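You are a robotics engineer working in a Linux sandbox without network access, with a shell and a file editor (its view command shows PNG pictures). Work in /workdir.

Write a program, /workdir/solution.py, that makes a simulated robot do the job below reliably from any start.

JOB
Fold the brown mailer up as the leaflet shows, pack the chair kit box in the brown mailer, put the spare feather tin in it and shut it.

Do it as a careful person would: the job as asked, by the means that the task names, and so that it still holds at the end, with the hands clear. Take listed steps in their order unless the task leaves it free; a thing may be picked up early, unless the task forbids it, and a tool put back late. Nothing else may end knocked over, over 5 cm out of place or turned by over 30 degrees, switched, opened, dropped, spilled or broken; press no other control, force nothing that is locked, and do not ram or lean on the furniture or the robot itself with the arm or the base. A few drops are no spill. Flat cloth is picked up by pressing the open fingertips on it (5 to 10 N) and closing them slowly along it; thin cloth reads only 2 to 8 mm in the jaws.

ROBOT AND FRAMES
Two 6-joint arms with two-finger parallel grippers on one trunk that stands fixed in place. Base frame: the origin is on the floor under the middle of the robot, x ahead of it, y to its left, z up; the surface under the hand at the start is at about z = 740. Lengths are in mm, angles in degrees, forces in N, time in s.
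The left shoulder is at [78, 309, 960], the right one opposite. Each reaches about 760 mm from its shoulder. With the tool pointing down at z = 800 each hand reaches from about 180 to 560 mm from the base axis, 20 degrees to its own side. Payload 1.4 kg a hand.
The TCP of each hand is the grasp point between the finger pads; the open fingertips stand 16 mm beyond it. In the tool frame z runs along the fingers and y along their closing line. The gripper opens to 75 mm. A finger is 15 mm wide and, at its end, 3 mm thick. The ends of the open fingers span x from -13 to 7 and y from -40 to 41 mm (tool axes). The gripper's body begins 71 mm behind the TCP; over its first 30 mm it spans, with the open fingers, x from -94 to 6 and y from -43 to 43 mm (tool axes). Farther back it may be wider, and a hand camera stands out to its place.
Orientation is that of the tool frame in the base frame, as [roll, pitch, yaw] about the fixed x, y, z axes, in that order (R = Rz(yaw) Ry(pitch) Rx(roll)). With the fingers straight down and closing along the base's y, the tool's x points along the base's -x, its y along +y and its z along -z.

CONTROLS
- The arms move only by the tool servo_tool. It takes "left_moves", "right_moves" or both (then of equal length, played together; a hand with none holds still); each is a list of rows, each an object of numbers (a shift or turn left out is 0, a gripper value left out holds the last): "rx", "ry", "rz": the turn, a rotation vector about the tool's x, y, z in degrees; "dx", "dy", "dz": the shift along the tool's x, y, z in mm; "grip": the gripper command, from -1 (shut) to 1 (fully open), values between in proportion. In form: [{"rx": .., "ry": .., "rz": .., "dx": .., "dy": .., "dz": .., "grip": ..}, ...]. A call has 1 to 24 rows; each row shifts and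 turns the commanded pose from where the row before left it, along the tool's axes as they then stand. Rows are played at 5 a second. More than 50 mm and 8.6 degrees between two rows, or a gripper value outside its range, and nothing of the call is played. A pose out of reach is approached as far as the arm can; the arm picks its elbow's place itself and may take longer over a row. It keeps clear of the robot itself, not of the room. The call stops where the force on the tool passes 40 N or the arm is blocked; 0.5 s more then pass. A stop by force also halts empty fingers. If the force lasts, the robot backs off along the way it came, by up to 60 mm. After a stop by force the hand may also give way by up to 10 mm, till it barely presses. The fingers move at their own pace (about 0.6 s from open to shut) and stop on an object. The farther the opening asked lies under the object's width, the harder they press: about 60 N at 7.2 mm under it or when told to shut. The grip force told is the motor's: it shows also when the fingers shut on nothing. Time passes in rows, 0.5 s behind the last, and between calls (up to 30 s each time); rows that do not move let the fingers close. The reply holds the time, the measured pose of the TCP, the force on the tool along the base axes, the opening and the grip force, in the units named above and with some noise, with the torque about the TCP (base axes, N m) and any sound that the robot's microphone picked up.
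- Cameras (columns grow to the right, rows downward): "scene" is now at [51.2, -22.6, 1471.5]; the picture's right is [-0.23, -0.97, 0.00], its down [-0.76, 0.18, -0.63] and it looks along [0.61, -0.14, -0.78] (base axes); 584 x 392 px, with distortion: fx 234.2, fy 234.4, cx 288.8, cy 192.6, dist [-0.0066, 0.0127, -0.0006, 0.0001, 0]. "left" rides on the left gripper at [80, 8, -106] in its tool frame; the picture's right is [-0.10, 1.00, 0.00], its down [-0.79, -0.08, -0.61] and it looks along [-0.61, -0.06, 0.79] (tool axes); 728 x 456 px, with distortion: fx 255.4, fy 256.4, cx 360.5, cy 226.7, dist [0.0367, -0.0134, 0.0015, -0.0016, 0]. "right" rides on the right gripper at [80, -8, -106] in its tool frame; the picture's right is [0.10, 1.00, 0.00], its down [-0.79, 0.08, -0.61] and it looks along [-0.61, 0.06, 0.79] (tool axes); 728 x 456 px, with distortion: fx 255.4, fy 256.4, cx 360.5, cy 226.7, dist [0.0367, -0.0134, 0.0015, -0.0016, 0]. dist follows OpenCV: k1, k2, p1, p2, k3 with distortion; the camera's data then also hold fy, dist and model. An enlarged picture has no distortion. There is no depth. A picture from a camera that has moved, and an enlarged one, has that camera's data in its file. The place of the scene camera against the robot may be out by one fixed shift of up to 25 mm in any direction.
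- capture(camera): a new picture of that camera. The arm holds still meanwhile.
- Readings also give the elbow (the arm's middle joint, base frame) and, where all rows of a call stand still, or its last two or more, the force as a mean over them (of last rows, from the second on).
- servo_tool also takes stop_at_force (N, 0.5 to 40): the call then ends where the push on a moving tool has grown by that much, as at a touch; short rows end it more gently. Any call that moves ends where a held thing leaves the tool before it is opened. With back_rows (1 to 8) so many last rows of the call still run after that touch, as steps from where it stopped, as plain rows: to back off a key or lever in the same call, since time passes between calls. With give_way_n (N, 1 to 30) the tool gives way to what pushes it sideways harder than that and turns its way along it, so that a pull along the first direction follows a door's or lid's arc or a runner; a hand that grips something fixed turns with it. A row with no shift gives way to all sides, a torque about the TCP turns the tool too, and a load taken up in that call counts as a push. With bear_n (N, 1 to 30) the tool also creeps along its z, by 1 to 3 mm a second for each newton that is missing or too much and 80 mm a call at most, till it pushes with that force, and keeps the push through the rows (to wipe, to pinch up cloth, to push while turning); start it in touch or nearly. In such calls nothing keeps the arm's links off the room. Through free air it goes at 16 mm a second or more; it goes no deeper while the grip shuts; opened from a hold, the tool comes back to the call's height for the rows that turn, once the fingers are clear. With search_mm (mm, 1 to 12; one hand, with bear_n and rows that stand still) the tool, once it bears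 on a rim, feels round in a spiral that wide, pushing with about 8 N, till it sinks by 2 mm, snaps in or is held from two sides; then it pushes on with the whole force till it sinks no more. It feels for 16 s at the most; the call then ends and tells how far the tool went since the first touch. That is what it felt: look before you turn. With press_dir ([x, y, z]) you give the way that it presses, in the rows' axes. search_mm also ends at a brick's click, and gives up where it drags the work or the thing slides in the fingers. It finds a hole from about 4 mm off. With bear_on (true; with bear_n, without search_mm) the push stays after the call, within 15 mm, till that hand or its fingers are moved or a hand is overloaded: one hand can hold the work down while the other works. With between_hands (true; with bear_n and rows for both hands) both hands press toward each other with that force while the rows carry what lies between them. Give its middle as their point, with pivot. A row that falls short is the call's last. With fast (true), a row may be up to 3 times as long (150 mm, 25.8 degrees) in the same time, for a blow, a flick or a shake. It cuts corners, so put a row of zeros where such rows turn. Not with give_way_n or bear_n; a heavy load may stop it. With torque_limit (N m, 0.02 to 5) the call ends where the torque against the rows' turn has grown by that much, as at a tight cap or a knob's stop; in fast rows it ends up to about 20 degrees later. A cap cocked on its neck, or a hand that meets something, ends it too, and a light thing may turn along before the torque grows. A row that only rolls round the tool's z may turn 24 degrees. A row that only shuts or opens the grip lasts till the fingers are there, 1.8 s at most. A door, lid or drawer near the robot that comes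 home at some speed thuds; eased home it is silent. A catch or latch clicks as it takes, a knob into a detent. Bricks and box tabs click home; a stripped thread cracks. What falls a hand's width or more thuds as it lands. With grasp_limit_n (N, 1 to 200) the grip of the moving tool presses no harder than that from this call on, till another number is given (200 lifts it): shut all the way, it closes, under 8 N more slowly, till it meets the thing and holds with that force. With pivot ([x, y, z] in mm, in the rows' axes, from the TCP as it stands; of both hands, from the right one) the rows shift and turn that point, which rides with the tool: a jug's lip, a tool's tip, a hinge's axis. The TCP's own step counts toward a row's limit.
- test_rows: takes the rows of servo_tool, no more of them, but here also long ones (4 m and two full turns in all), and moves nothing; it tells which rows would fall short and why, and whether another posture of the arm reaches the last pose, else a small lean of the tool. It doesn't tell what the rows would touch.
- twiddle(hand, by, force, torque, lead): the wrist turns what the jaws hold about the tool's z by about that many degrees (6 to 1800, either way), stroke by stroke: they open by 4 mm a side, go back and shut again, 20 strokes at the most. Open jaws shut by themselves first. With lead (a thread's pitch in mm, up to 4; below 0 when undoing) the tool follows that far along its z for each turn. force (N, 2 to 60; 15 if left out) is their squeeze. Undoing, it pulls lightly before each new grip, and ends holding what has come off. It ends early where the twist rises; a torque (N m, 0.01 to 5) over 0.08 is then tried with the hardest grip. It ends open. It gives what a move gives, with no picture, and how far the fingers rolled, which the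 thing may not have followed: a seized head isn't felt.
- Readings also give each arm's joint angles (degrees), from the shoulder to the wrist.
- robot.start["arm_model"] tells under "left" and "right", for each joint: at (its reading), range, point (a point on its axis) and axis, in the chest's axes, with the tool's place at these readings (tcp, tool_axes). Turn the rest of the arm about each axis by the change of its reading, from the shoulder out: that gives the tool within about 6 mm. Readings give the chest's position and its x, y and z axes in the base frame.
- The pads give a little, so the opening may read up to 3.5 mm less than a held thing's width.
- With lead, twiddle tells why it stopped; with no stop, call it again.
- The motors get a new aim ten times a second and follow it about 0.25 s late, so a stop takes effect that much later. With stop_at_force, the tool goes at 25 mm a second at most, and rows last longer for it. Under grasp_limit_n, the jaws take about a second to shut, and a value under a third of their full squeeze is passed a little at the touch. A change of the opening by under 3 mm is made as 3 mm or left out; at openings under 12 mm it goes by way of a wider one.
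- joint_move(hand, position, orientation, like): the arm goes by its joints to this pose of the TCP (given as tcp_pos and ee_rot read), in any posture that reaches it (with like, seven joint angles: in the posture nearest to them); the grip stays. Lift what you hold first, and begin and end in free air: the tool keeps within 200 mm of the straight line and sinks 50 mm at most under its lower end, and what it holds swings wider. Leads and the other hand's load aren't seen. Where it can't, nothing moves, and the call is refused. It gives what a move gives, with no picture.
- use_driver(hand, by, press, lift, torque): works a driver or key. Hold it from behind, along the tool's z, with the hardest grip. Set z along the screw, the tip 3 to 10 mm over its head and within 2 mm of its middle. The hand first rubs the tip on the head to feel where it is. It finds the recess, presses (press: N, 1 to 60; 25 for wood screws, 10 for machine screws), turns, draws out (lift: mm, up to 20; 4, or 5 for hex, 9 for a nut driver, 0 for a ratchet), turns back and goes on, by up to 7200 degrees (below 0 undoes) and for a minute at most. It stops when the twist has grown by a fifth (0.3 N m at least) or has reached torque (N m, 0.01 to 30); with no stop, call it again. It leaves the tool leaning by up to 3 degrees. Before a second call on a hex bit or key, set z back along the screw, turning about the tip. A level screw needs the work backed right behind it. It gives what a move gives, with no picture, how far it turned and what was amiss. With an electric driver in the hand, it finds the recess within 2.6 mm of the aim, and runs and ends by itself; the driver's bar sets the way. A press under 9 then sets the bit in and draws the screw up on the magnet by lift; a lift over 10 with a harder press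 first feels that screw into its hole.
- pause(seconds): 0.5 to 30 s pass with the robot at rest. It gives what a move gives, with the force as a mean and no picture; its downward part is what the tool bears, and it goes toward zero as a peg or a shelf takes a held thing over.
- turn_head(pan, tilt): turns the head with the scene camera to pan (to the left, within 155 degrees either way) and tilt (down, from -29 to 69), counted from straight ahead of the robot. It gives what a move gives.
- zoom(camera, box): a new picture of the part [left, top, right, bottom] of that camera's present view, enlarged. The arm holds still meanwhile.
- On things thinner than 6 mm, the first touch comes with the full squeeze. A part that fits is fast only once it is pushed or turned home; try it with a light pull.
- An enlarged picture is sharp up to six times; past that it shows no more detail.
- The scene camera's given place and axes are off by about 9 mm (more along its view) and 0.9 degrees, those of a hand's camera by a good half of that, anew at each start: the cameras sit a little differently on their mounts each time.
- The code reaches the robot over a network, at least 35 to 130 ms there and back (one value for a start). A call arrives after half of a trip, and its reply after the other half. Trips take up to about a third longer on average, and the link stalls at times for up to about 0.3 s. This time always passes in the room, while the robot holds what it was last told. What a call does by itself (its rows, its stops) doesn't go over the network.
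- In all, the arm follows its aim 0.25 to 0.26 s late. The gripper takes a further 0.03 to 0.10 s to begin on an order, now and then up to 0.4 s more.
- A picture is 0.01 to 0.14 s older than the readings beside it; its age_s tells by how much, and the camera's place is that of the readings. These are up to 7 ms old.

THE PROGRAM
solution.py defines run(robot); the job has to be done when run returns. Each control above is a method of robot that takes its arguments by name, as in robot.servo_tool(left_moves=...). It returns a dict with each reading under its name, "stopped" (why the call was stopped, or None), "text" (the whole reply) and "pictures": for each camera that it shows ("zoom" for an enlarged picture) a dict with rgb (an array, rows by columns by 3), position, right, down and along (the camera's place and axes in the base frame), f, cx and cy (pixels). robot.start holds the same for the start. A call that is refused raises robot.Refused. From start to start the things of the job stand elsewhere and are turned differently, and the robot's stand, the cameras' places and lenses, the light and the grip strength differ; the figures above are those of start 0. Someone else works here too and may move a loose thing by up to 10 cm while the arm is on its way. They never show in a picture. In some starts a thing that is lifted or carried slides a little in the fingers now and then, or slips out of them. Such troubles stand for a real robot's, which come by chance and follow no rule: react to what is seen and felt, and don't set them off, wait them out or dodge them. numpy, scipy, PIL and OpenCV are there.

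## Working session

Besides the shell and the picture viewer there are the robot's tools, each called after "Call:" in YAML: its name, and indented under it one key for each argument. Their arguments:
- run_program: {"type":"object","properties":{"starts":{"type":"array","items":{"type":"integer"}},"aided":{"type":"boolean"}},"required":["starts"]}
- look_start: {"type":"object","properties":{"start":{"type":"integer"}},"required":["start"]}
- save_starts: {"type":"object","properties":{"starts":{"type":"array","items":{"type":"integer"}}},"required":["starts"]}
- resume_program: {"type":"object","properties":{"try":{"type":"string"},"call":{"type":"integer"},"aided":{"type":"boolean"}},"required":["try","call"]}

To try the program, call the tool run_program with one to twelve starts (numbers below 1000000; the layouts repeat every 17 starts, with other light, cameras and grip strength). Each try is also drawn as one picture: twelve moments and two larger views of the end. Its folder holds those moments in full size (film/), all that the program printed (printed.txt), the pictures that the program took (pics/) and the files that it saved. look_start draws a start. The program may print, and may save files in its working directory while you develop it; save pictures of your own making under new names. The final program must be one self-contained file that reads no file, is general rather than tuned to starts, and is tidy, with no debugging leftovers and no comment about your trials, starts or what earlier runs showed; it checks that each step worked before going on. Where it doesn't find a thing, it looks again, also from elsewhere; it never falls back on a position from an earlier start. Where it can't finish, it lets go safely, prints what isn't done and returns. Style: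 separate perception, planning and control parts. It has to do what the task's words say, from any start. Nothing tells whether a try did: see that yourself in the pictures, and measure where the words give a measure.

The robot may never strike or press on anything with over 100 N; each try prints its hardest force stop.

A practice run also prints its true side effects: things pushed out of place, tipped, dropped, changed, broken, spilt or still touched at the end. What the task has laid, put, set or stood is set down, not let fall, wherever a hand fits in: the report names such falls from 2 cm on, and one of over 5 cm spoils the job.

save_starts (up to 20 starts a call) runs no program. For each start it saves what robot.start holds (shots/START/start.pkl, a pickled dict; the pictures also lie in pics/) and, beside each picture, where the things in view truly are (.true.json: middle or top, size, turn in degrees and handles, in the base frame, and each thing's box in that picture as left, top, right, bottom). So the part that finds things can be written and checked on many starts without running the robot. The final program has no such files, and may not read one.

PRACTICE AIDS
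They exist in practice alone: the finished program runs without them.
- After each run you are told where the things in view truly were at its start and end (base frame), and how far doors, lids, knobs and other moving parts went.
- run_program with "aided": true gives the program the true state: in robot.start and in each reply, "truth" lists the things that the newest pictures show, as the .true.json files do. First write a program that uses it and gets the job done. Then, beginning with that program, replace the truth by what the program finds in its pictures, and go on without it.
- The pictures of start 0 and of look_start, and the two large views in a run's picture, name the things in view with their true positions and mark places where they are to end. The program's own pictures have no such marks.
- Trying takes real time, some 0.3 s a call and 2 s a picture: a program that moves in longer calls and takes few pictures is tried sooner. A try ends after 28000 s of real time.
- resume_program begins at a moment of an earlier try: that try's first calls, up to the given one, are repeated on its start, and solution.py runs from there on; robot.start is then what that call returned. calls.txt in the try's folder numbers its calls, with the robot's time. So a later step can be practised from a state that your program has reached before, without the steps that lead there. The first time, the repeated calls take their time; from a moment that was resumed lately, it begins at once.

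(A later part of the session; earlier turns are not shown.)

Call:
resume_program:
  try: "144_start242"
  call: 342

```text
start 242: the program ran to its end; ended at 839 s after 32 calls; force stops 0; side effects: mailer lid is still touched; mailer flap is still touched; picture: runs/147_start242/film.png
truly, at the start (base frame, mm): brown mailer middle [349.0, -184.0, 741.0], turned -112.0 degrees; chair kit box middle [295.0, 55.0, 751.0], turned 150.0 degrees; brown mailer inside top [353.0, -185.0, 743.0], turned -112.0 degrees; spare feather tin middle [256.0, 201.0, 749.0], turned 142.0 degrees; brown mailer front wall middle [272.0, -153.0, 741.0], turned to 0.0 degrees (shut 90.0, open 0.0); brown mailer left front ear middle [318.0, -39.0, 741.0], turned to -0.0 degrees (shut 90.0, open 0.0); brown mailer right front ear middle [227.0, -267.0, 741.0], turned to -0.0 degrees (shut 90.0, open 0.0); brown mailer right outer wall middle [299.0, -310.0, 741.0], turned to -0.0 degrees (shut 90.0, open 0.0); brown mailer back wall middle [428.0, -215.0, 741.0], turned to -0.0 degrees (shut 90.0, open 0.0); brown mailer left outer wall middle [400.0, -57.0, 741.0], turned to -0.0 degrees (shut 90.0, open 0.0); brown mailer left wall top middle [413.0, -24.0, 741.0], turned to -0.0 degrees (shut 90.0, open 0.0); brown mailer right wall top middle [286.0, -343.0, 741.0], turned to -0.0 degrees (shut 90.0, open 0.0); brown mailer left inner wall middle [426.0, 8.0, 741.0], turned to -0.0 degrees (shut 90.0, open 0.0); brown mailer right back ear middle [381.0, -328.0, 741.0], turned to 0.0 degrees (shut 90.0, open 0.0); brown mailer left back ear middle [471.0, -100.0, 741.0], turned to 0.0 degrees (shut 90.0, open 0.0); brown mailer right inner wall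 middle [273.0, -376.0, 741.0], turned to -0.0 degrees (shut 90.0, open 0.0)
truly, at the end (base frame, mm): brown mailer middle [379.0, -65.0, 741.0], turned -73.0 degrees; brown mailer tuck flap middle [321.0, -83.0, 828.0], turned to 68.6 degrees (shut 90.0, open 0.0); brown mailer lid middle [384.0, -64.0, 827.0], turned to 64.5 degrees (shut 90.0, open 0.0); brown mailer front wall middle [330.0, -80.0, 774.0], turned to 90.6 degrees (shut 90.0, open 0.0); brown mailer left lid wing middle [349.0, 18.0, 806.0], turned to 99.8 degrees (shut 90.0, open 0.0); brown mailer left wall top middle [349.0, 31.0, 806.0], turned to 92.6 degrees (shut 90.0, open 0.0); brown mailer left front ear middle [322.0, 22.0, 772.0], turned to 89.5 degrees (shut 90.0, open 0.0); brown mailer left inner wall middle [351.0, 27.0, 775.0], turned to 86.7 degrees (shut 90.0, open 0.0); brown mailer right lid wing middle [401.0, -150.0, 806.0], turned to 99.8 degrees (shut 90.0, open 0.0); brown mailer left outer wall middle [348.0, 34.0, 774.0], turned to 89.6 degrees (shut 90.0, open 0.0); brown mailer right outer wall middle [410.0, -164.0, 774.0], turned to 89.6 degrees (shut 90.0, open 0.0); brown mailer back wall middle [428.0, -50.0, 774.0], turned to 90.9 degrees (shut 90.0, open 0.0); brown mailer right wall top middle [409.0, -161.0, 807.0], turned to 89.8 degrees (shut 90.0, open 0.0); mailer leaflet middle [579.0, 245.0, 873.0], turned -86.0 degrees
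truly, parts that move: brown mailer front wall turns from 90 (shut) to 0 (open) degrees: 0 at the start, 0 to 90.7 on the way, 90.6 at the end; brown mailer left front ear turns from 90 (shut) to 0 (open) degrees: -0 at the start, -0 to 89.5 on the way, 89.5 at the end; brown mailer right front ear turns from 90 (shut) to 0 (open) degrees: -0 at the start, -0 to -0 on the way, -0 at the end; brown mailer right outer wall turns from 90 (shut) to 0 (open) degrees: -0 at the start, -0 to 89.6 on the way, 89.6 at the end; brown mailer back wall turns from 90 (shut) to 0 (open) degrees: -0 at the start, -0 to 90.9 on the way, 90.9 at the end; brown mailer left outer wall turns from 90 (shut) to 0 (open) degrees: -0 at the start, -0 to 89.6 on the way, 89.6 at the end; brown mailer left wall top turns from 90 (shut) to 0 (open) degrees: -0 at the start, -0 to 92.8 on the way, 92.6 at the end; brown mailer right wall top turns from 90 (shut) to 0 (open) degrees: -0 at the start, -0 to 90 on the way, 89.8 at the end
```

View /workdir/runs/147_start242/side.png

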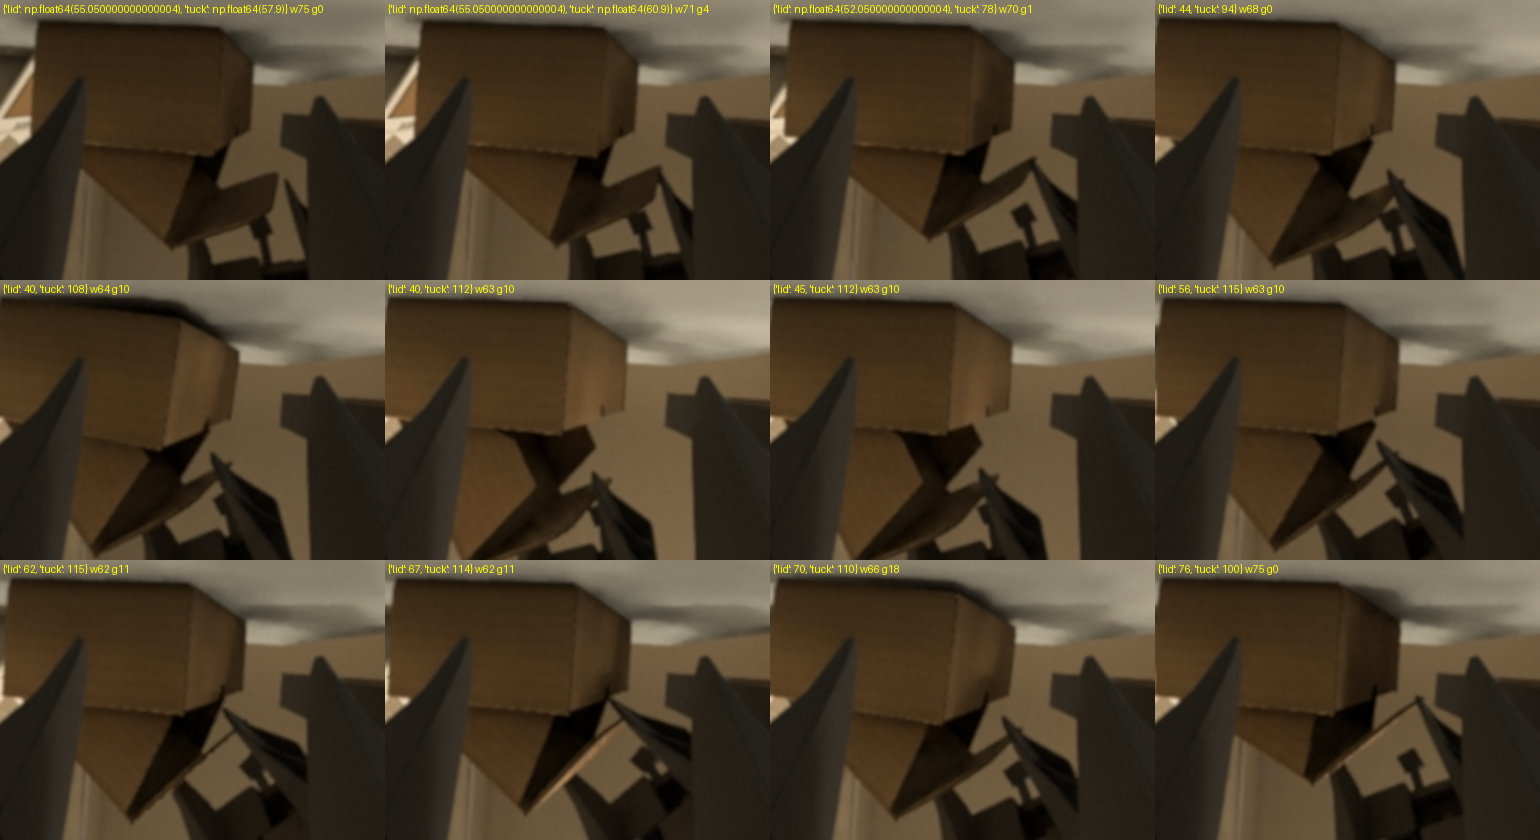

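```bash
cd /workdir; ls; wc -l src/*; cat build.sh; diff -r work/src_v141 src
```

```text
brief.sh
build.sh
fw.sh
log.sh
pics
runs
s.sh
shots
solution.py
src
start0
work
   436 src/a_model.py
   365 src/b_see.py
   138 src/b_zeyes.py
   415 src/c_keys.py
   316 src/c_plan.py
   406 src/d_move.py
   320 src/e_job.py
   147 src/z_dev.py
  2543 total
#!/bin/bash
# usage: build.sh            -> final;   build.sh "dict(until=3)" -> dev
cd /workdir
python - "$1" <<'P'
import glob,sys
s='\n\n\n'.join(open(f).read().strip('\n') for f in sorted(glob.glob('src/[a-e]_*.py')))+'\n'
if sys.argv[1]: s+=open('src/z_dev.py').read()+'\n'+(sys.argv[1] if 'CFG' in sys.argv[1] else 'CFG = '+sys.argv[1])+'\n'
open('solution.py','w').write(s);compile(s,'solution.py','exec')
P
diff -r work/src_v141/a_model.py src/a_model.py
38a39,42
> class Missed(Trouble):
>     """A good was not where the hand went for it."""
> 
> 
diff -r work/src_v141/b_zeyes.py src/b_zeyes.py
18c18
<         self.spot, self.angles, self.packed = None, {}, {}
---
>         self.spot, self.angles, self.packed, self.unseen = None, {}, {}, set()
58c58,59
<         if self.look_at_goods(SIZES):
---
>         self.look_at_goods(SIZES)
>         if self.unseen:
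102,104c103,105
<     def look_at_goods(self, names):
<         """Finds these goods, on the table or in the mailer; gives the names of those that are not to be seen."""
<         room, missing = self.room, []
---
>     def look_at_goods(self, names, hand=None):
>         """Finds these goods, on the table or in the mailer, and notes those that the scene's or this hand's camera misses."""
>         room = self.room
106c107,108
<         view = self.close_up(mesh(*zip(*area), [TABLE_Z]))
---
>         view = self.hand_view(hand)[0] if hand else self.close_up(mesh(*zip(*area), [TABLE_Z]))
>         self.unseen -= set(names)
112c114
<             if name == 'tin' and 'kit' not in missing:
---
>             if name == 'tin' and 'kit' not in self.unseen:
120c122
<                 missing.append(name)
---
>                 self.unseen.add(name)
126d127
<         return missing
diff -r work/src_v141/c_keys.py src/c_keys.py
331a332,336
> 
>     def by_edge(lid, tuck, back, force, clear=0):
>         a, b = point(lid, tuck, -back, clear), point(lid, tuck, 59) + vec(3 - 2.5 * clear, 0, -11)
>         y, width = (a - b) / norm(a - b), min(75, norm(a - b) - 1)
>         return fork(lid, tuck, b + y * width / 2, y, width, force)
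334a340,344
>     if angles['lid'] > 40:
>         # So far down, a push on the flap's face would only lower the lid or slide the mailer.
>         lid, tuck = angles['lid'], min(angles['tuck'], 78)
>         catch = [by_edge(lid, tuck, 16, 0, 3), by_edge(lid, tuck + 3, 20, 1), by_edge(lid - 3, max(78, tuck + 8), 26, 1),
>                  by_edge(44, 94, 34, 1), by_edge(40, 108, 42, 1), both(40, 112, 24, 2)]
diff -r work/src_v141/c_plan.py src/c_plan.py
45a46,50
> def upward(point):
>     """The way up from a good, per millimetre of height; next to the robot's plate it slants away from that."""
>     return vec(max(0, 205 - point[0]) / 70, 0, 1)
> 
> 
258a264,279
>     def lookouts(self, mount, spot, random):
>         """Some joint angles from which the hand's camera looks back at a spot, against the scene camera's view."""
>         n = 4000
>         R = rot(Z, random.uniform(-180, 180, n)) @ rot(Y, 180 - random.uniform(0, 45, n)) @ rot(Z, random.uniform(-180, 180, n))
>         along = turn(R, mount[1] @ (0, -sind(22), cosd(22)))
>         target = on_table(spot)[0] + random.uniform([-70, -60, 0], [20, 60, 0], (n, 3))
>         p = target - along * random.uniform(220, 320, (n, 1)) - R @ mount[0]
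>         q = self.calibration.joints_for((p, R))
>         slant = np.where((joint_margin(q) > 8) & (p[:, 2] > TABLE_Z + 75) & (along[:, 2] < -0.5), along[:, 0], 0)
>         q = q[np.argsort(slant)[:min(150, (slant < -0.3).sum())]]
>         chosen = []
>         for candidate in q[self.clearance(q, 75) > 22]:
>             if all(np.abs(candidate - other).max() > 35 for other in chosen):
>                 chosen.append(candidate)
>         return chosen[:4]
> 
265a287,289
>         slants = list(product((15, 0, 28), (0, 7) if start[0] < NEAR_BODY + 50 else (0,)))
>         if upward(start)[0] > 0:
>             slants += [(0, 14), *product((-15, -28), (0, 7, 14))]
267c291
<             low = np.linspace(start + 30 * Z, points[0], 8)
---
>             low = np.linspace(start + 30 * upward(start), points[0], 8)
270c294
<             for tilt, turned, lean in product((15, 0, 28), turns, (0, 7) if start[0] < NEAR_BODY + 50 else (0,)):
---
>             for (tilt, lean), turned in product(slants, turns):
278a303
>         costs[trunk_gap('left', q[:, 1], opening) <= 3] = np.inf
diff -r work/src_v141/d_move.py src/d_move.py
312c312
<             raise Trouble(f'the {name} is not where it was')
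---
>             raise Missed(f'the {name} is not where it was')
314a315,323
>     def seek(self, name):
>         """The hand's camera looks for a good that something hides from the scene camera."""
>         for q in self.space('left').lookouts(self.eyes.mounts['left'], self.eyes.room.goods[name], self.random):
>             self.go('left', q, 75)
>             self.eyes.look_at_goods([name], 'left')
>             if name not in self.eyes.unseen:
>                 return
>         raise Trouble(f'the {name} was not found')
> 
319,320c328,329
<         pass the good's top, and before they shut. It has the last word, unless the scene camera finds the good again
<         where the other missed it.
---
>         pass the good's top, and before they shut. It has the last word, unless the good has since been found again
>         just where it was missed.
322a332,333
>         if name in eyes.unseen:
>             self.seek(name)
324c335
<         opening, rise = (RELEASE + 2, self.way_out()) if name in eyes.packed else (75, 70 * Z)
---
>         opening, rise = (RELEASE + 2, self.way_out()) if name in eyes.packed else (75, 70 * upward(point))
333c344
<             self.rig.move('left', [shifted(opened(grasp, opening), height * Z) for height in heights], 14)
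---
>             self.rig.move('left', [shifted(opened(grasp, opening), height * upward(point)) for height in heights], 14)
337c348
<             raise Trouble(f'the fingers did not get down beside the {name}')
---
>             raise Missed(f'the fingers did not get down beside the {name}')
339c350
<             raise Trouble(f'the {name} is not in the fingers')
---
>             raise Missed(f'the {name} is not in the fingers')
diff -r work/src_v141/e_job.py src/e_job.py
23c23
<         self.stalled, self.clicks_before, self.laid = False, {}, set()
---
>         self.stalled, self.clicks_before, self.laid, self.free_misses = False, {}, set(), 8
76a77,79
>             if isinstance(trouble, Missed) and self.free_misses:
>                 self.free_misses -= 1
>                 self.tries[step.title] -= 1
```

```bash
cd /workdir; cat src/c_keys.py
```

```text
# ======================================================================================
# Planning: the strokes of the hands, in the frame of the thing they work on
# ======================================================================================

NO_FORCE = np.zeros(3)
# A key pose of the fingertips. Its point lies between them, or on one of them (finger +1 or -1). They are to push
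# with force there; grip is the opening asked for, if not their width; card holds the hinge angles at that moment.
Key = namedtuple('Key', 'p R width force finger grip card', defaults=(0, NO_FORCE, 0, None, {}))


def eased(key):
    return key._replace(force=NO_FORCE)


def shifted(key, shift):
    return key._replace(p=key.p + shift, force=NO_FORCE)


def drawn_back(key, distance):
    return shifted(key, -distance * key.R[:, 2])


def tipped(key, R, pivot, shift):
    return key._replace(p=pivot + R @ (key.p - pivot) + shift, R=R @ key.R, force=NO_FORCE)


def opened(key, width):
    return key._replace(width=width, grip=None, force=NO_FORCE)


def placed(key, spot):
    """A key of the mailer's frame in the world."""
    place = on_table(spot)
    return Key(*chain(place, key[:2]), key.width, place[1] @ key.force, key.finger, key.grip, key.card)


def asked_opening(key):
    return key.width if key.grip is None else key.grip


def spread(keys, step, degrees):
    """The keys with as many between them as it takes to keep each step, and each change of the opening, small."""
    out = keys[:1]
    for a, b in zip(keys, keys[1:]):
        grips = asked_opening(a), asked_opening(b)
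        n = max(steps_needed(a, b, step, degrees), int(np.ptp(grips) / 4))
        for t in np.arange(1, n + 1) / n:
            width, force, grip = (x + (y - x) * t for x, y in ((a.width, b.width), (a.force, b.force), grips))
            out.append(Key(*between(a, b, t), width, force, b.finger, grip))
    return out


def push(angles, name, u, v, R, force=0):
    """The shut fingertips against the outer face of a panel, at the point (u, v) of the blank."""
    p, inward = on_panel(angles, name, u, v)
    tips = 2.5 * abs(R[:, 1] @ inward) + 5.5 * abs(R[:, 0] @ inward)
    return Key(p - inward * (CARD / 2 + tips), R, 0, force * inward, card=angles)


def touch_down(key):
    """From above into touch; only then the force is built up."""
    return [shifted(key, 8 * Z), shifted(key, -4 * Z), key]


DRAG_LAG = 22
DRAG_KEYS = [Key(vec(u, 0, CARD), tool(azimuth, 0), 75, -8 * Z) for u in (0, 85, 165) for azimuth in (0, 45, -45)]


# ---------------------------------------------------------------- the front wall

class Stance(namedtuple('Stance', 'hand v tilt roll lean')):
    """A way to pinch the front wall: the hand, where along the wall, its sideways tilt, the side that its camera is on,
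    and how far it leans inward at the end of a stroke."""

    @property
    def manner(self):
        return self.hand, self.tilt, self.roll


STANCES = [Stance(*way) for way in product(SIDE, (-60, -35, 35, 60), (0, 10, -10, 20), (0, 180), (43, 38))]
CREASE = -51.5


def pinch(stance, u, lean, width, grip=None):
    """One finger stands on the base at u and the hand leans inward about it; the other is outside the front wall.

    While the fingers squeeze, the arm also pushes inward, so that the standing finger does not slide.
    """
    force = vec(0, 0, -18.5) if grip is None else vec(3.5, 0, -19.5 - lean / 20)
    R = tool(-90 * SIDE[stance.hand], stance.tilt, stance.roll)
    lowest_corner = 5.5 * abs(sind(stance.tilt))
    return Key(vec(u, stance.v, CARD + lowest_corner), rot(Y, lean) @ R, width, force, np.sign(R[0, 1]), grip)


def crack_stand(stance):
    return pinch(stance, CREASE + 2, -2, 70)


def crack_keys(stance, width, lean):
    """With the wall pinched from its crease to its edge, rolling the hand lifts it off the table."""
    return [pinch(stance, CREASE - WALL + width + 1, a, width, 0) for a in np.linspace(0, lean, int(lean / 8) + 1)[1:]]


def fold_keys(stance, angle):
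    """The stand and the stroke that carry the front wall further from this angle, right over if it is high enough."""
    foot, most = min(42, 70 - WALL * cosd(angle)), stance.lean
    rise = np.degrees(np.arcsin(min(1, (WALL * sind(angle) + foot * sind(most)) / WALL)))
    steps = [(3, angle + 3), (most, most + min(rise, 75))] + ([(most, most + 90), (most, most + 105)] if rise > 50 else [])
    stroke = []
    for lean, wall in steps:
        width = foot * cosd(lean) + WALL * cosd(wall - lean) + 1.5 if wall - lean <= 90 else foot * sind(wall) / sind(wall - lean)
        stroke.append(pinch(stance, CREASE + foot, lean, width, max(0, width - 12))._replace(card={'front': wall}))
    return pinch(stance, CREASE + foot, 3, min(75, foot + WALL * cosd(angle) + 12)), stroke


# ---------------------------------------------------------------- holds on the mailer

class Clamp(namedtuple('Clamp', 'hand wall along tilt roll')):
    """A grip on the front wall, or on the finished side wall that is on the hand's own side."""

    @property
    def key(self):
        s = SIDE[self.hand]
        if self.wall == 'front':
            return Key(vec(CREASE, s * self.along, 32), tool(-90 * s, self.tilt, self.roll), CARD, grip=0)
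        return Key(vec(self.along, 100 * s, 32), tool(0, self.tilt), 9, grip=0)


def front_clamp(hand, along=62, tilt=26, roll=0):
    return Clamp(hand, 'front', along, tilt, roll)


def side_clamp(hand, tilt=20):
    return Clamp(hand, 'side', -6, tilt, 0)


def free_clamps(angles):
    """The right wall can be gripped from when it is locked till the lid's wing stands over it; the front wall always."""
    side = [side_clamp('right')] if is_locked(angles, -1) and angles.get(('wing', -1), 0) < 45 else []
    return side + [front_clamp(hand, v, tilt, roll) for tilt, roll, hand, v in product((26, 5), (0, 180), SIDE, (62, -45))]


def pinned(key):
    """A clamp that also presses the mailer on the table."""
    return key._replace(p=key.p - 2 * Z, force=-6 * Z)


def clamp_entry(clamp, angles):
    """The open fingers over the wall, which may still lean outward, and astride it."""
    if clamp.wall == 'side':
        return drawn_back(opened(clamp.key, 40), 65), opened(clamp.key, 40)
    lean = 0 if is_locked(angles, -1) else np.clip(WALL * cosd(angles.get('front', 0) - 10), 0, 40)
    astride = shifted(opened(clamp.key, min(72, 30 + 1.3 * lean)), -0.45 * lean * X)
    return shifted(astride, 55 * Z), astride


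def clamp_approach(clamp, angles):
    """What the open hand needs room for on its way down to the wall."""
    return spread(list(clamp_entry(clamp, angles)), 35, 90)[:-1]


# ---------------------------------------------------------------- the back wall

LIFT_CLAMP = front_clamp('left', 45, 20)
LIFTED = tipped(LIFT_CLAMP.key, rot(X, -17) @ rot(Y, -12), vec(CREASE, 45, 0), vec(-3, 0, 70))
BASE_HOLD = Key(vec(-12, 20, CARD + 1), tool(-90, 22), 50, -20 * Z, card={'back': 74})
FLAP_HOLD = Key(vec(0, 158, CARD), tool(-90, 24, -90), 0, -22 * Z)
# Wall angle, distance from the crease, v, length of finger beyond that point, azimuth, tilt, force.
ROD = [(14, 190, -87, 45, 64, 68, 1), (30, 190, -87, 45, 66, 74, 1.4), (50, 190, -87, 45, 68, 76, 1.4),
       (65, 190, -87, 45, 68, 74, 1.4), (80, 188, -87, 45, 70, 70, 1.4), (95, 185, -87, 45, 72, 64, 1.4),
       (108, 180, -85, 35, 80, 56, 1.5), (117, 160, -65, 5, 88, 50, 1.5), (121, 110, -58, 0, 88, 44, 1.5),
       (124, 58, -55, 0, 88, 40, 2)]


def rod_key(angle, distance, v, beyond, azimuth, tilt, force):
    """The shut fingers lie like a rod behind the lid, which is the lever for the back wall."""
    R = tool(azimuth, tilt, 90)
    key = push({'back': angle}, 'back', -CREASE + distance, v, R, force)
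    inward = vec(-sind(angle), 0, cosd(angle))
    return key._replace(p=key.p + beyond * (R[:, 2] - 0.25 * abs(R[:, 1] @ inward) * inward))


def rod_at(angle):
    return eased(rod_key(*[np.interp(angle, [row[0] for row in ROD], column) for column in zip(*ROD)]))


def rod_entry():
    """Level along the table, under the lid's right edge."""
    key = eased(rod_key(*ROD[0]))
    key, ahead = key._replace(p=key.p * [1, 1, 0] + 16 * Z), rot(Z, ROD[0][4]) @ X
    return [shifted(key, 30 * Z - 125 * ahead), shifted(key, -70 * ahead), key]


def overbend_keys(rows=((140, 60, 4), (154, 62, 6), (166, 62, 8), (172, 62, 11))):
    """Card springs back by two fifths of its bend, so the wall is pressed almost flat."""
    return [push({'back': angle}, 'back', -CREASE + distance, -55, tool(88, 36, 90), force) for angle, distance, force in rows]


def upright_keys(angle):
    """Pushes a back wall that was knocked outward upright again."""
    R = tool(110, 40, 130)
    return [push({'back': a}, 'back', 101.5, -88, R, force) for a, force in ((angle - 18, 0), (angle, 2), (98, 2))]


# ---------------------------------------------------------------- the ears and the side walls

# Ear angle, height on the wall, azimuth, tilt, roll (as for the right side), force. The first angle counts from the ear's own.
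EARS = {
    ('front ear', -1): [(-22, 28, 70, 41, 180), (10, 28, 66, 42, 178), (40, 26, 68, 41, 178), (70, 24, 74, 40, 180),
                        (100, 22, 82, 39, 185), (125, 20, 85, 38, 185), (152, 20, 87, 37, 185)],
    ('back ear', -1): [(-22, 18, 120, 32, 114), (10, 18, 112, 36, 108), (40, 18, 94, 48, 93), (70, 18, 87, 56, 90),
                       (100, 18, 82, 62, 90), (125, 18, 67, 64, 92), (150, 18, 57, 66, 89)],
    ('front ear', 1): [(-22, 34, 16, 26, -80), (10, 34, 49, 34, -59), (40, 34, 72, 44, -51), (70, 34, 89, 55, -47),
                       (100, 34, 101, 61, -45), (125, 36, 108, 64, -45), (148, 38, 115, 65, -41)],
    ('back ear', 1): [(-22, 24, 110, 53, 104), (10, 24, 110, 53, 104), (40, 24, 98, 55, 102), (70, 24, 87, 59, 99),
                      (100, 24, 81, 62, 96), (125, 26, 73, 63, 99), (148, 28, 64, 63, 103)]}


def ear_keys(name, angles):
    s, end, keys = name[1], 1 if name[0] == 'back ear' else -1, []
    for (angle, height, azimuth, tilt, roll), force in zip(EARS[name], (0, 4.5, 4, 3, 2.5, 2, 2)):
        angle += 0 if keys else angles.get(name, 0)
        if not keys or angle > angles.get(name, 0):
            R = tool(-s * azimuth, tilt, -s * roll)
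            keys.append(push({**angles, name: angle}, name, end * (height - CREASE), s * 135, R, force))
    return keys


def side_tool(s, lean, tilt):
    return rot(X, -s * lean) @ tool(0, tilt)


def flap_lift(clamp, s):
    """The holding hand tips the mailer so that the side flap leaves the table."""
    if clamp.wall == 'front':
        return tipped(clamp.key, rot(X, 5 * s), vec(0, -230 * s, 0), 3 * Z)
    return tipped(clamp.key, rot(X, 4 * s), vec(0, -104 * s, 0), 8 * Z)


def flap_entry(s):
    return [Key(vec(-8, s * v, z), side_tool(s, 58, 12)) for v, z in ((262, 24), (256, 9), (221, 9))]


def roll_keys(s):
    """The inner finger carries the side flap up and over the ears; then the outer one backs the outer wall."""
    keys = []
    for outer, bend, along, lean, width, force, u, tilt in (
            (6, 4, 46, 58, 0, 1.5, -8, 12), (22, 8, 46, 62, 0, 1.5, -8, 10), (45, 10, 42, 66, 0, 1.5, -8, 10),
            (66, 10, 32, 66, 0, 1.5, -10, 15), (88, 12, 22, 64, 10, 3, -12, 22), (90, 40, 20, 54, 30, 4, -14, 28),
            (90, 70, 19, 44, 44, 4, -15, 30), (90, 100, 19, 34, 46, 4, -15, 30), (89, 122, 26, 22, None, 2, -15, 31),
            (89, 145, 34, 10, None, 0, -14, 32)):
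        top = min(90, max(bend / 2, bend - 8))
        angles, R = {('outer', s): outer, ('top', s): top, ('inner', s): bend - top}, side_tool(s, lean, tilt)
        (p, inward), across, grip = on_panel(angles, ('inner', s), u, s * (175.2 + along), 0), -s * R[:, 1], None
        if width is None:
            wall, normal = on_panel(angles, ('outer', s), u, s * 120, 0)
            width = (p - wall) @ normal / (across @ normal)
            grip = width + 2 - (bend - 95) / 6
        keys.append(Key(p - across * width / 2 - inward * 2.5 * max(0, across @ inward), R, width, force * inward, grip=grip))
    return keys


def lock_keys(s, roll=22):
    """Down beside the inner wall, press its tab over the base, and roll inward till the tab drops into its slot."""
    R = side_tool(s, 0, 36)
    reach = [Key(vec(-6, s * 90, 30), side_tool(s, 5, 34), 31), Key(vec(2, s * 88, 14), side_tool(s, 2, 36), 37)]
    press = [Key(vec(2, s * (105 - width / 2), 15), R, width) for width in (34, 9)]
    rolled = []
    for angle in np.linspace(2, roll, 6):
        width = 9.4 + 52 * sind(angle)
        key = Key(vec(3, s * (104.7 - width / 2), 15), R, width, grip=width - 8)
        rolled.append(tipped(key, rot(X, s * angle), vec(0, s * 104.8, 66.6), 0))
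    return reach + press, rolled, Key(vec(-3, s * 98, 30), R, 40), Key(vec(-11, s * 98, 90), R, 40)


def seat_keys(s):
    """The fingertips on top of a locked wall, to press its tab all the way into the slot: at its inner edge, or farther out."""
    return [Key(vec(-6, s * v, WALL + 5), side_tool(s, 0, 26), 0, -12 * Z) for v in (97.5, 100)]


# ---------------------------------------------------------------- the lid and the goods

TRAY = {**locked_side(1), **locked_side(-1)}
GRIP_FORCE = {'kit': 20, 'tin': 15}
SLOTS = {'kit': vec(0, -25, CARD), 'tin': vec(0, 54, CARD)}
RELEASE = 55


def tuck_key(angles):
    """The jaws on both faces of the tuck flap, coming over its free edge from the left."""
    p, R = panel_poses(angles)['tuck']
    z = -Y * sind(40) - R[:, 0] * cosd(40)
    x = np.cross(R[:, 2], z)
    x = x * np.sign(x[1])
    return Key(p + R @ [242.3, 50, CARD / 2], np.c_[x, np.cross(z, x), z], CARD, grip=0, card=angles)


def tuck_keys(rows=((-15, 20), (-30, 45), (-45, 75), (-55, 100), (-60, 120), (-62, 135))):
    return [tuck_key({**TRAY, 'lid': lid, 'tuck': tuck}) for lid, tuck in rows]


def wing_keys(s, angles):
    """The lid gives way while the wing is pushed round, so the stroke leads it."""
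    name, keys = ('wing', s), []
    for angle, out, lead, force in ((-34, 45, 0, 0), (10, 43, 9, 3), (52, 42, 10, 3.3), (84, 43, 4, 3), (110, 43, -3, 3),
                                    (140, 42, -10, 3), (167, 42, -15, 3)):
        angle += 0 if keys else angles.get(name, 0)
        if not keys or angle > angles.get(name, 0) - 8:
            shape = {**angles, 'lid': angles['lid'] + lead, name: angle}
            keys.append(push(shape, name, 170.5, s * (92.3 + out), tool(-s * 50, 66), force))
    return keys


def shut_keys(angles):
    """The open fingers fork over the crease between lid and tuck flap: one lowers the lid, the other steers the flap in."""
    def point(lid, tuck, along, clear=0):
        return on_panel({**TRAY, 'lid': lid, 'tuck': tuck}, 'tuck' if along > 0 else 'lid', 216.3 + along, 0, -clear)[0]

    def fork(lid, tuck, middle, y, width, force):
        z = np.cross(Y, y) * cosd(34) - Y * sind(34)
        return Key(middle, np.c_[np.cross(y, z), y, z], width, -force * Z, card={'lid': lid, 'tuck': tuck})

    def one(lid, tuck, along, slope, width, force, clear=1.5):
        y = vec(cosd(slope), 0, sind(slope))
        return fork(lid, tuck, point(lid, tuck, along, clear) + y * np.sign(along) * width / 2, y, width, force)

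    def both(lid, tuck, back, force):
        a, b = point(lid, tuck, -back), point(lid, tuck, 35)
        key = fork(lid, tuck, (a + b) / 2, (a - b) / norm(a - b), norm(a - b) - 1, force)
        return key._replace(p=key.p - 1.5 * key.R[:, 2])

    def by_edge(lid, tuck, back, force, clear=0):
        a, b = point(lid, tuck, -back, clear), point(lid, tuck, 59) + vec(3 - 2.5 * clear, 0, -11)
        y, width = (a - b) / norm(a - b), min(75, norm(a - b) - 1)
        return fork(lid, tuck, b + y * width / 2, y, width, force)
    low, slope = min(angles['lid'], 32), -8 + 0.6 * max(angles['lid'] - 20, 0)
    catch = [one(angles['lid'], min(angles['tuck'], 78), 35, slope, 52, 2, 5.5), one(low + 8, 92, 35, slope, 50, 2),
             one(max(0, low + 10), 104, 35, slope, 44, 2), both(max(15, low + 12), 106, 20, 3)]
    if angles['lid'] > 40:
        # So far down, a push on the flap's face would only lower the lid or slide the mailer.
        lid, tuck = angles['lid'], min(angles['tuck'], 78)
        catch = [by_edge(lid, tuck, 16, 0, 3), by_edge(lid, tuck + 3, 20, 1), by_edge(lid - 3, max(78, tuck + 8), 26, 1),
                 by_edge(44, 94, 34, 1), by_edge(40, 108, 42, 1), both(40, 112, 24, 2)]
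    lower = [both(30, 108, 24, 3), both(45, 112, 26, 3.5), both(56, 115, 26, 3.5), both(62, 115, 26, 3.5),
             both(67, 114, 26, 3.5), one(70, 110, -26, 26, 56, 5), one(76, 100, -26, 22, 75, 5),
             one(84, 100, -26, 15, 75, 7), one(92, 100, -26, 10, 75, 7), one(92, 100, -26, 10, 75, 14)]
    return lower[-4:] if angles['lid'] > 70 else catch + [key for key in lower if key.card['lid'] > low + 12]


def slot_for(name, packed):
    """The goods lie in a row that has to leave room for the lid's wings at both ends."""
    return SLOTS[name] + (packed['kit'][1] - SLOTS['kit'][1]) * Y if name == 'tin' else SLOTS[name]


def packing_ways(slot, inside):
    """Low round the left wing, over the left wall, and down in front of the tuck flap's edge."""
    down = [slot + 25 * Z, slot - 2 * Z]
    over = [*np.linspace((-16, 140, 92), slot + (-16, 0, 89), 3), slot + (-10, 0, 55)]
    lane = [(130, 250, 30), (45, 244, 30), (21, 234, 30), (6, 218, 30), (3, 190, 35)]
    ways = [[lane[max(i, entry)] for i in range(len(lane))] + [(0, 175, 92), *over, *down] for entry in range(len(lane))]
    return np.array([down] if inside else ways)


def grasp_key(point, azimuth, tilt, lean=0):
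    """The jaws round a good whose underside's middle is at the point; the kit box lies along the azimuth."""
    return Key(point + (6 + lean / 2) * Z, rot(Y, lean) @ tool(azimuth, tilt), KIT_SIZE[1], grip=0)


# ---------------------------------------------------------------- the stages of the job

# What a stage needs room for: the keys of the working hand, those that the other hand holds the mailer with, and
# the mailer's shape; and the spot on the table that suits both arms best where nothing is in the way.
Stage = namedtuple('Stage', 'hand keys holds shape best clamp', defaults=(None, None))
WORK_SPOT = vec(372, -135, 2)
RAISED_BACK = {'back': 88, ('back ear', 1): -33, ('back ear', -1): -33}


def front_wall_stage(stance):
    stand, stroke = fold_keys(stance, 45)
    return Stage(stance.hand, [crack_stand(stance), crack_keys(stance, 62, stance.lean)[-1], stand, *stroke[1:3],
                               shifted(opened(stroke[2], 75), 40 * Z), shifted(crack_stand(stance), 50 * Z)], [], {'front': 55})


def lay_out_stages():
    shape, stages = {'front': 90, **RAISED_BACK}, {}
    rod = [rod_key(*row) for row in ROD]
    stages['back'] = Stage('right', rod_entry() + rod + overbend_keys() + [drawn_back(rod_at(72), 90)],
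                           [LIFTED, BASE_HOLD, FLAP_HOLD], {'front': 75}, vec(342, -140, 0), LIFT_CLAMP)

    def held(name, clamp, keys, best, holds=()):
        holds = [*holds, clamp_approach(clamp, shape)[-1], pinned(clamp.key)]
        stages[name] = Stage(OTHER[clamp.hand], keys, holds, shape, best, clamp)
    for s, clamp in ((-1, front_clamp('left')), (1, side_clamp('right', 34))):
        for name in (('front ear', s), ('back ear', s)):
            stroke = ear_keys(name, shape)
            held(name, clamp, [drawn_back(stroke[0], 30)] + stroke, WORK_SPOT)
        reach, rolled, _, clear = lock_keys(s)
        held(('inner', s), clamp, flap_entry(s) + roll_keys(s) + reach + [rolled[-1], clear]
             + ([drawn_back(upright_keys(80)[0], 30)] + upright_keys(80) if s < 0 else []), WORK_SPOT, [flap_lift(clamp, s)])
        shape = {**shape, **locked_side(s)}
    held('tuck', side_clamp('right', 34), [drawn_back(tuck_key(TRAY), 60)] + tuck_keys(), WORK_SPOT)
    shape = {**shape, 'lid': -24, 'tuck': 70}
    points = [slot + z * Z for slot in SLOTS.values() for z in (0, 60)] + [vec(6, 218, 30)]
    stages['pack'] = Stage('left', [grasp_key(point, -90, 15) for point in points], [], shape, vec(364, -88, 29))
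    for s, clamp in ((1, side_clamp('right')), (-1, front_clamp('left', 50))):
        stroke = wing_keys(s, shape)
        held(('wing', s), clamp, [shifted(stroke[0], s * 38 * Y)] + stroke, vec(352, -68, 17))
    shape = {**shape, ('wing', 1): 100, ('wing', -1): 100}
    stroke = shut_keys(shape)
    stages['lid'] = Stage('left', [shifted(stroke[0], 35 * Z)] + stroke, [], shape, vec(342, -54, 17))
    return stages


STAGES = lay_out_stages()
```

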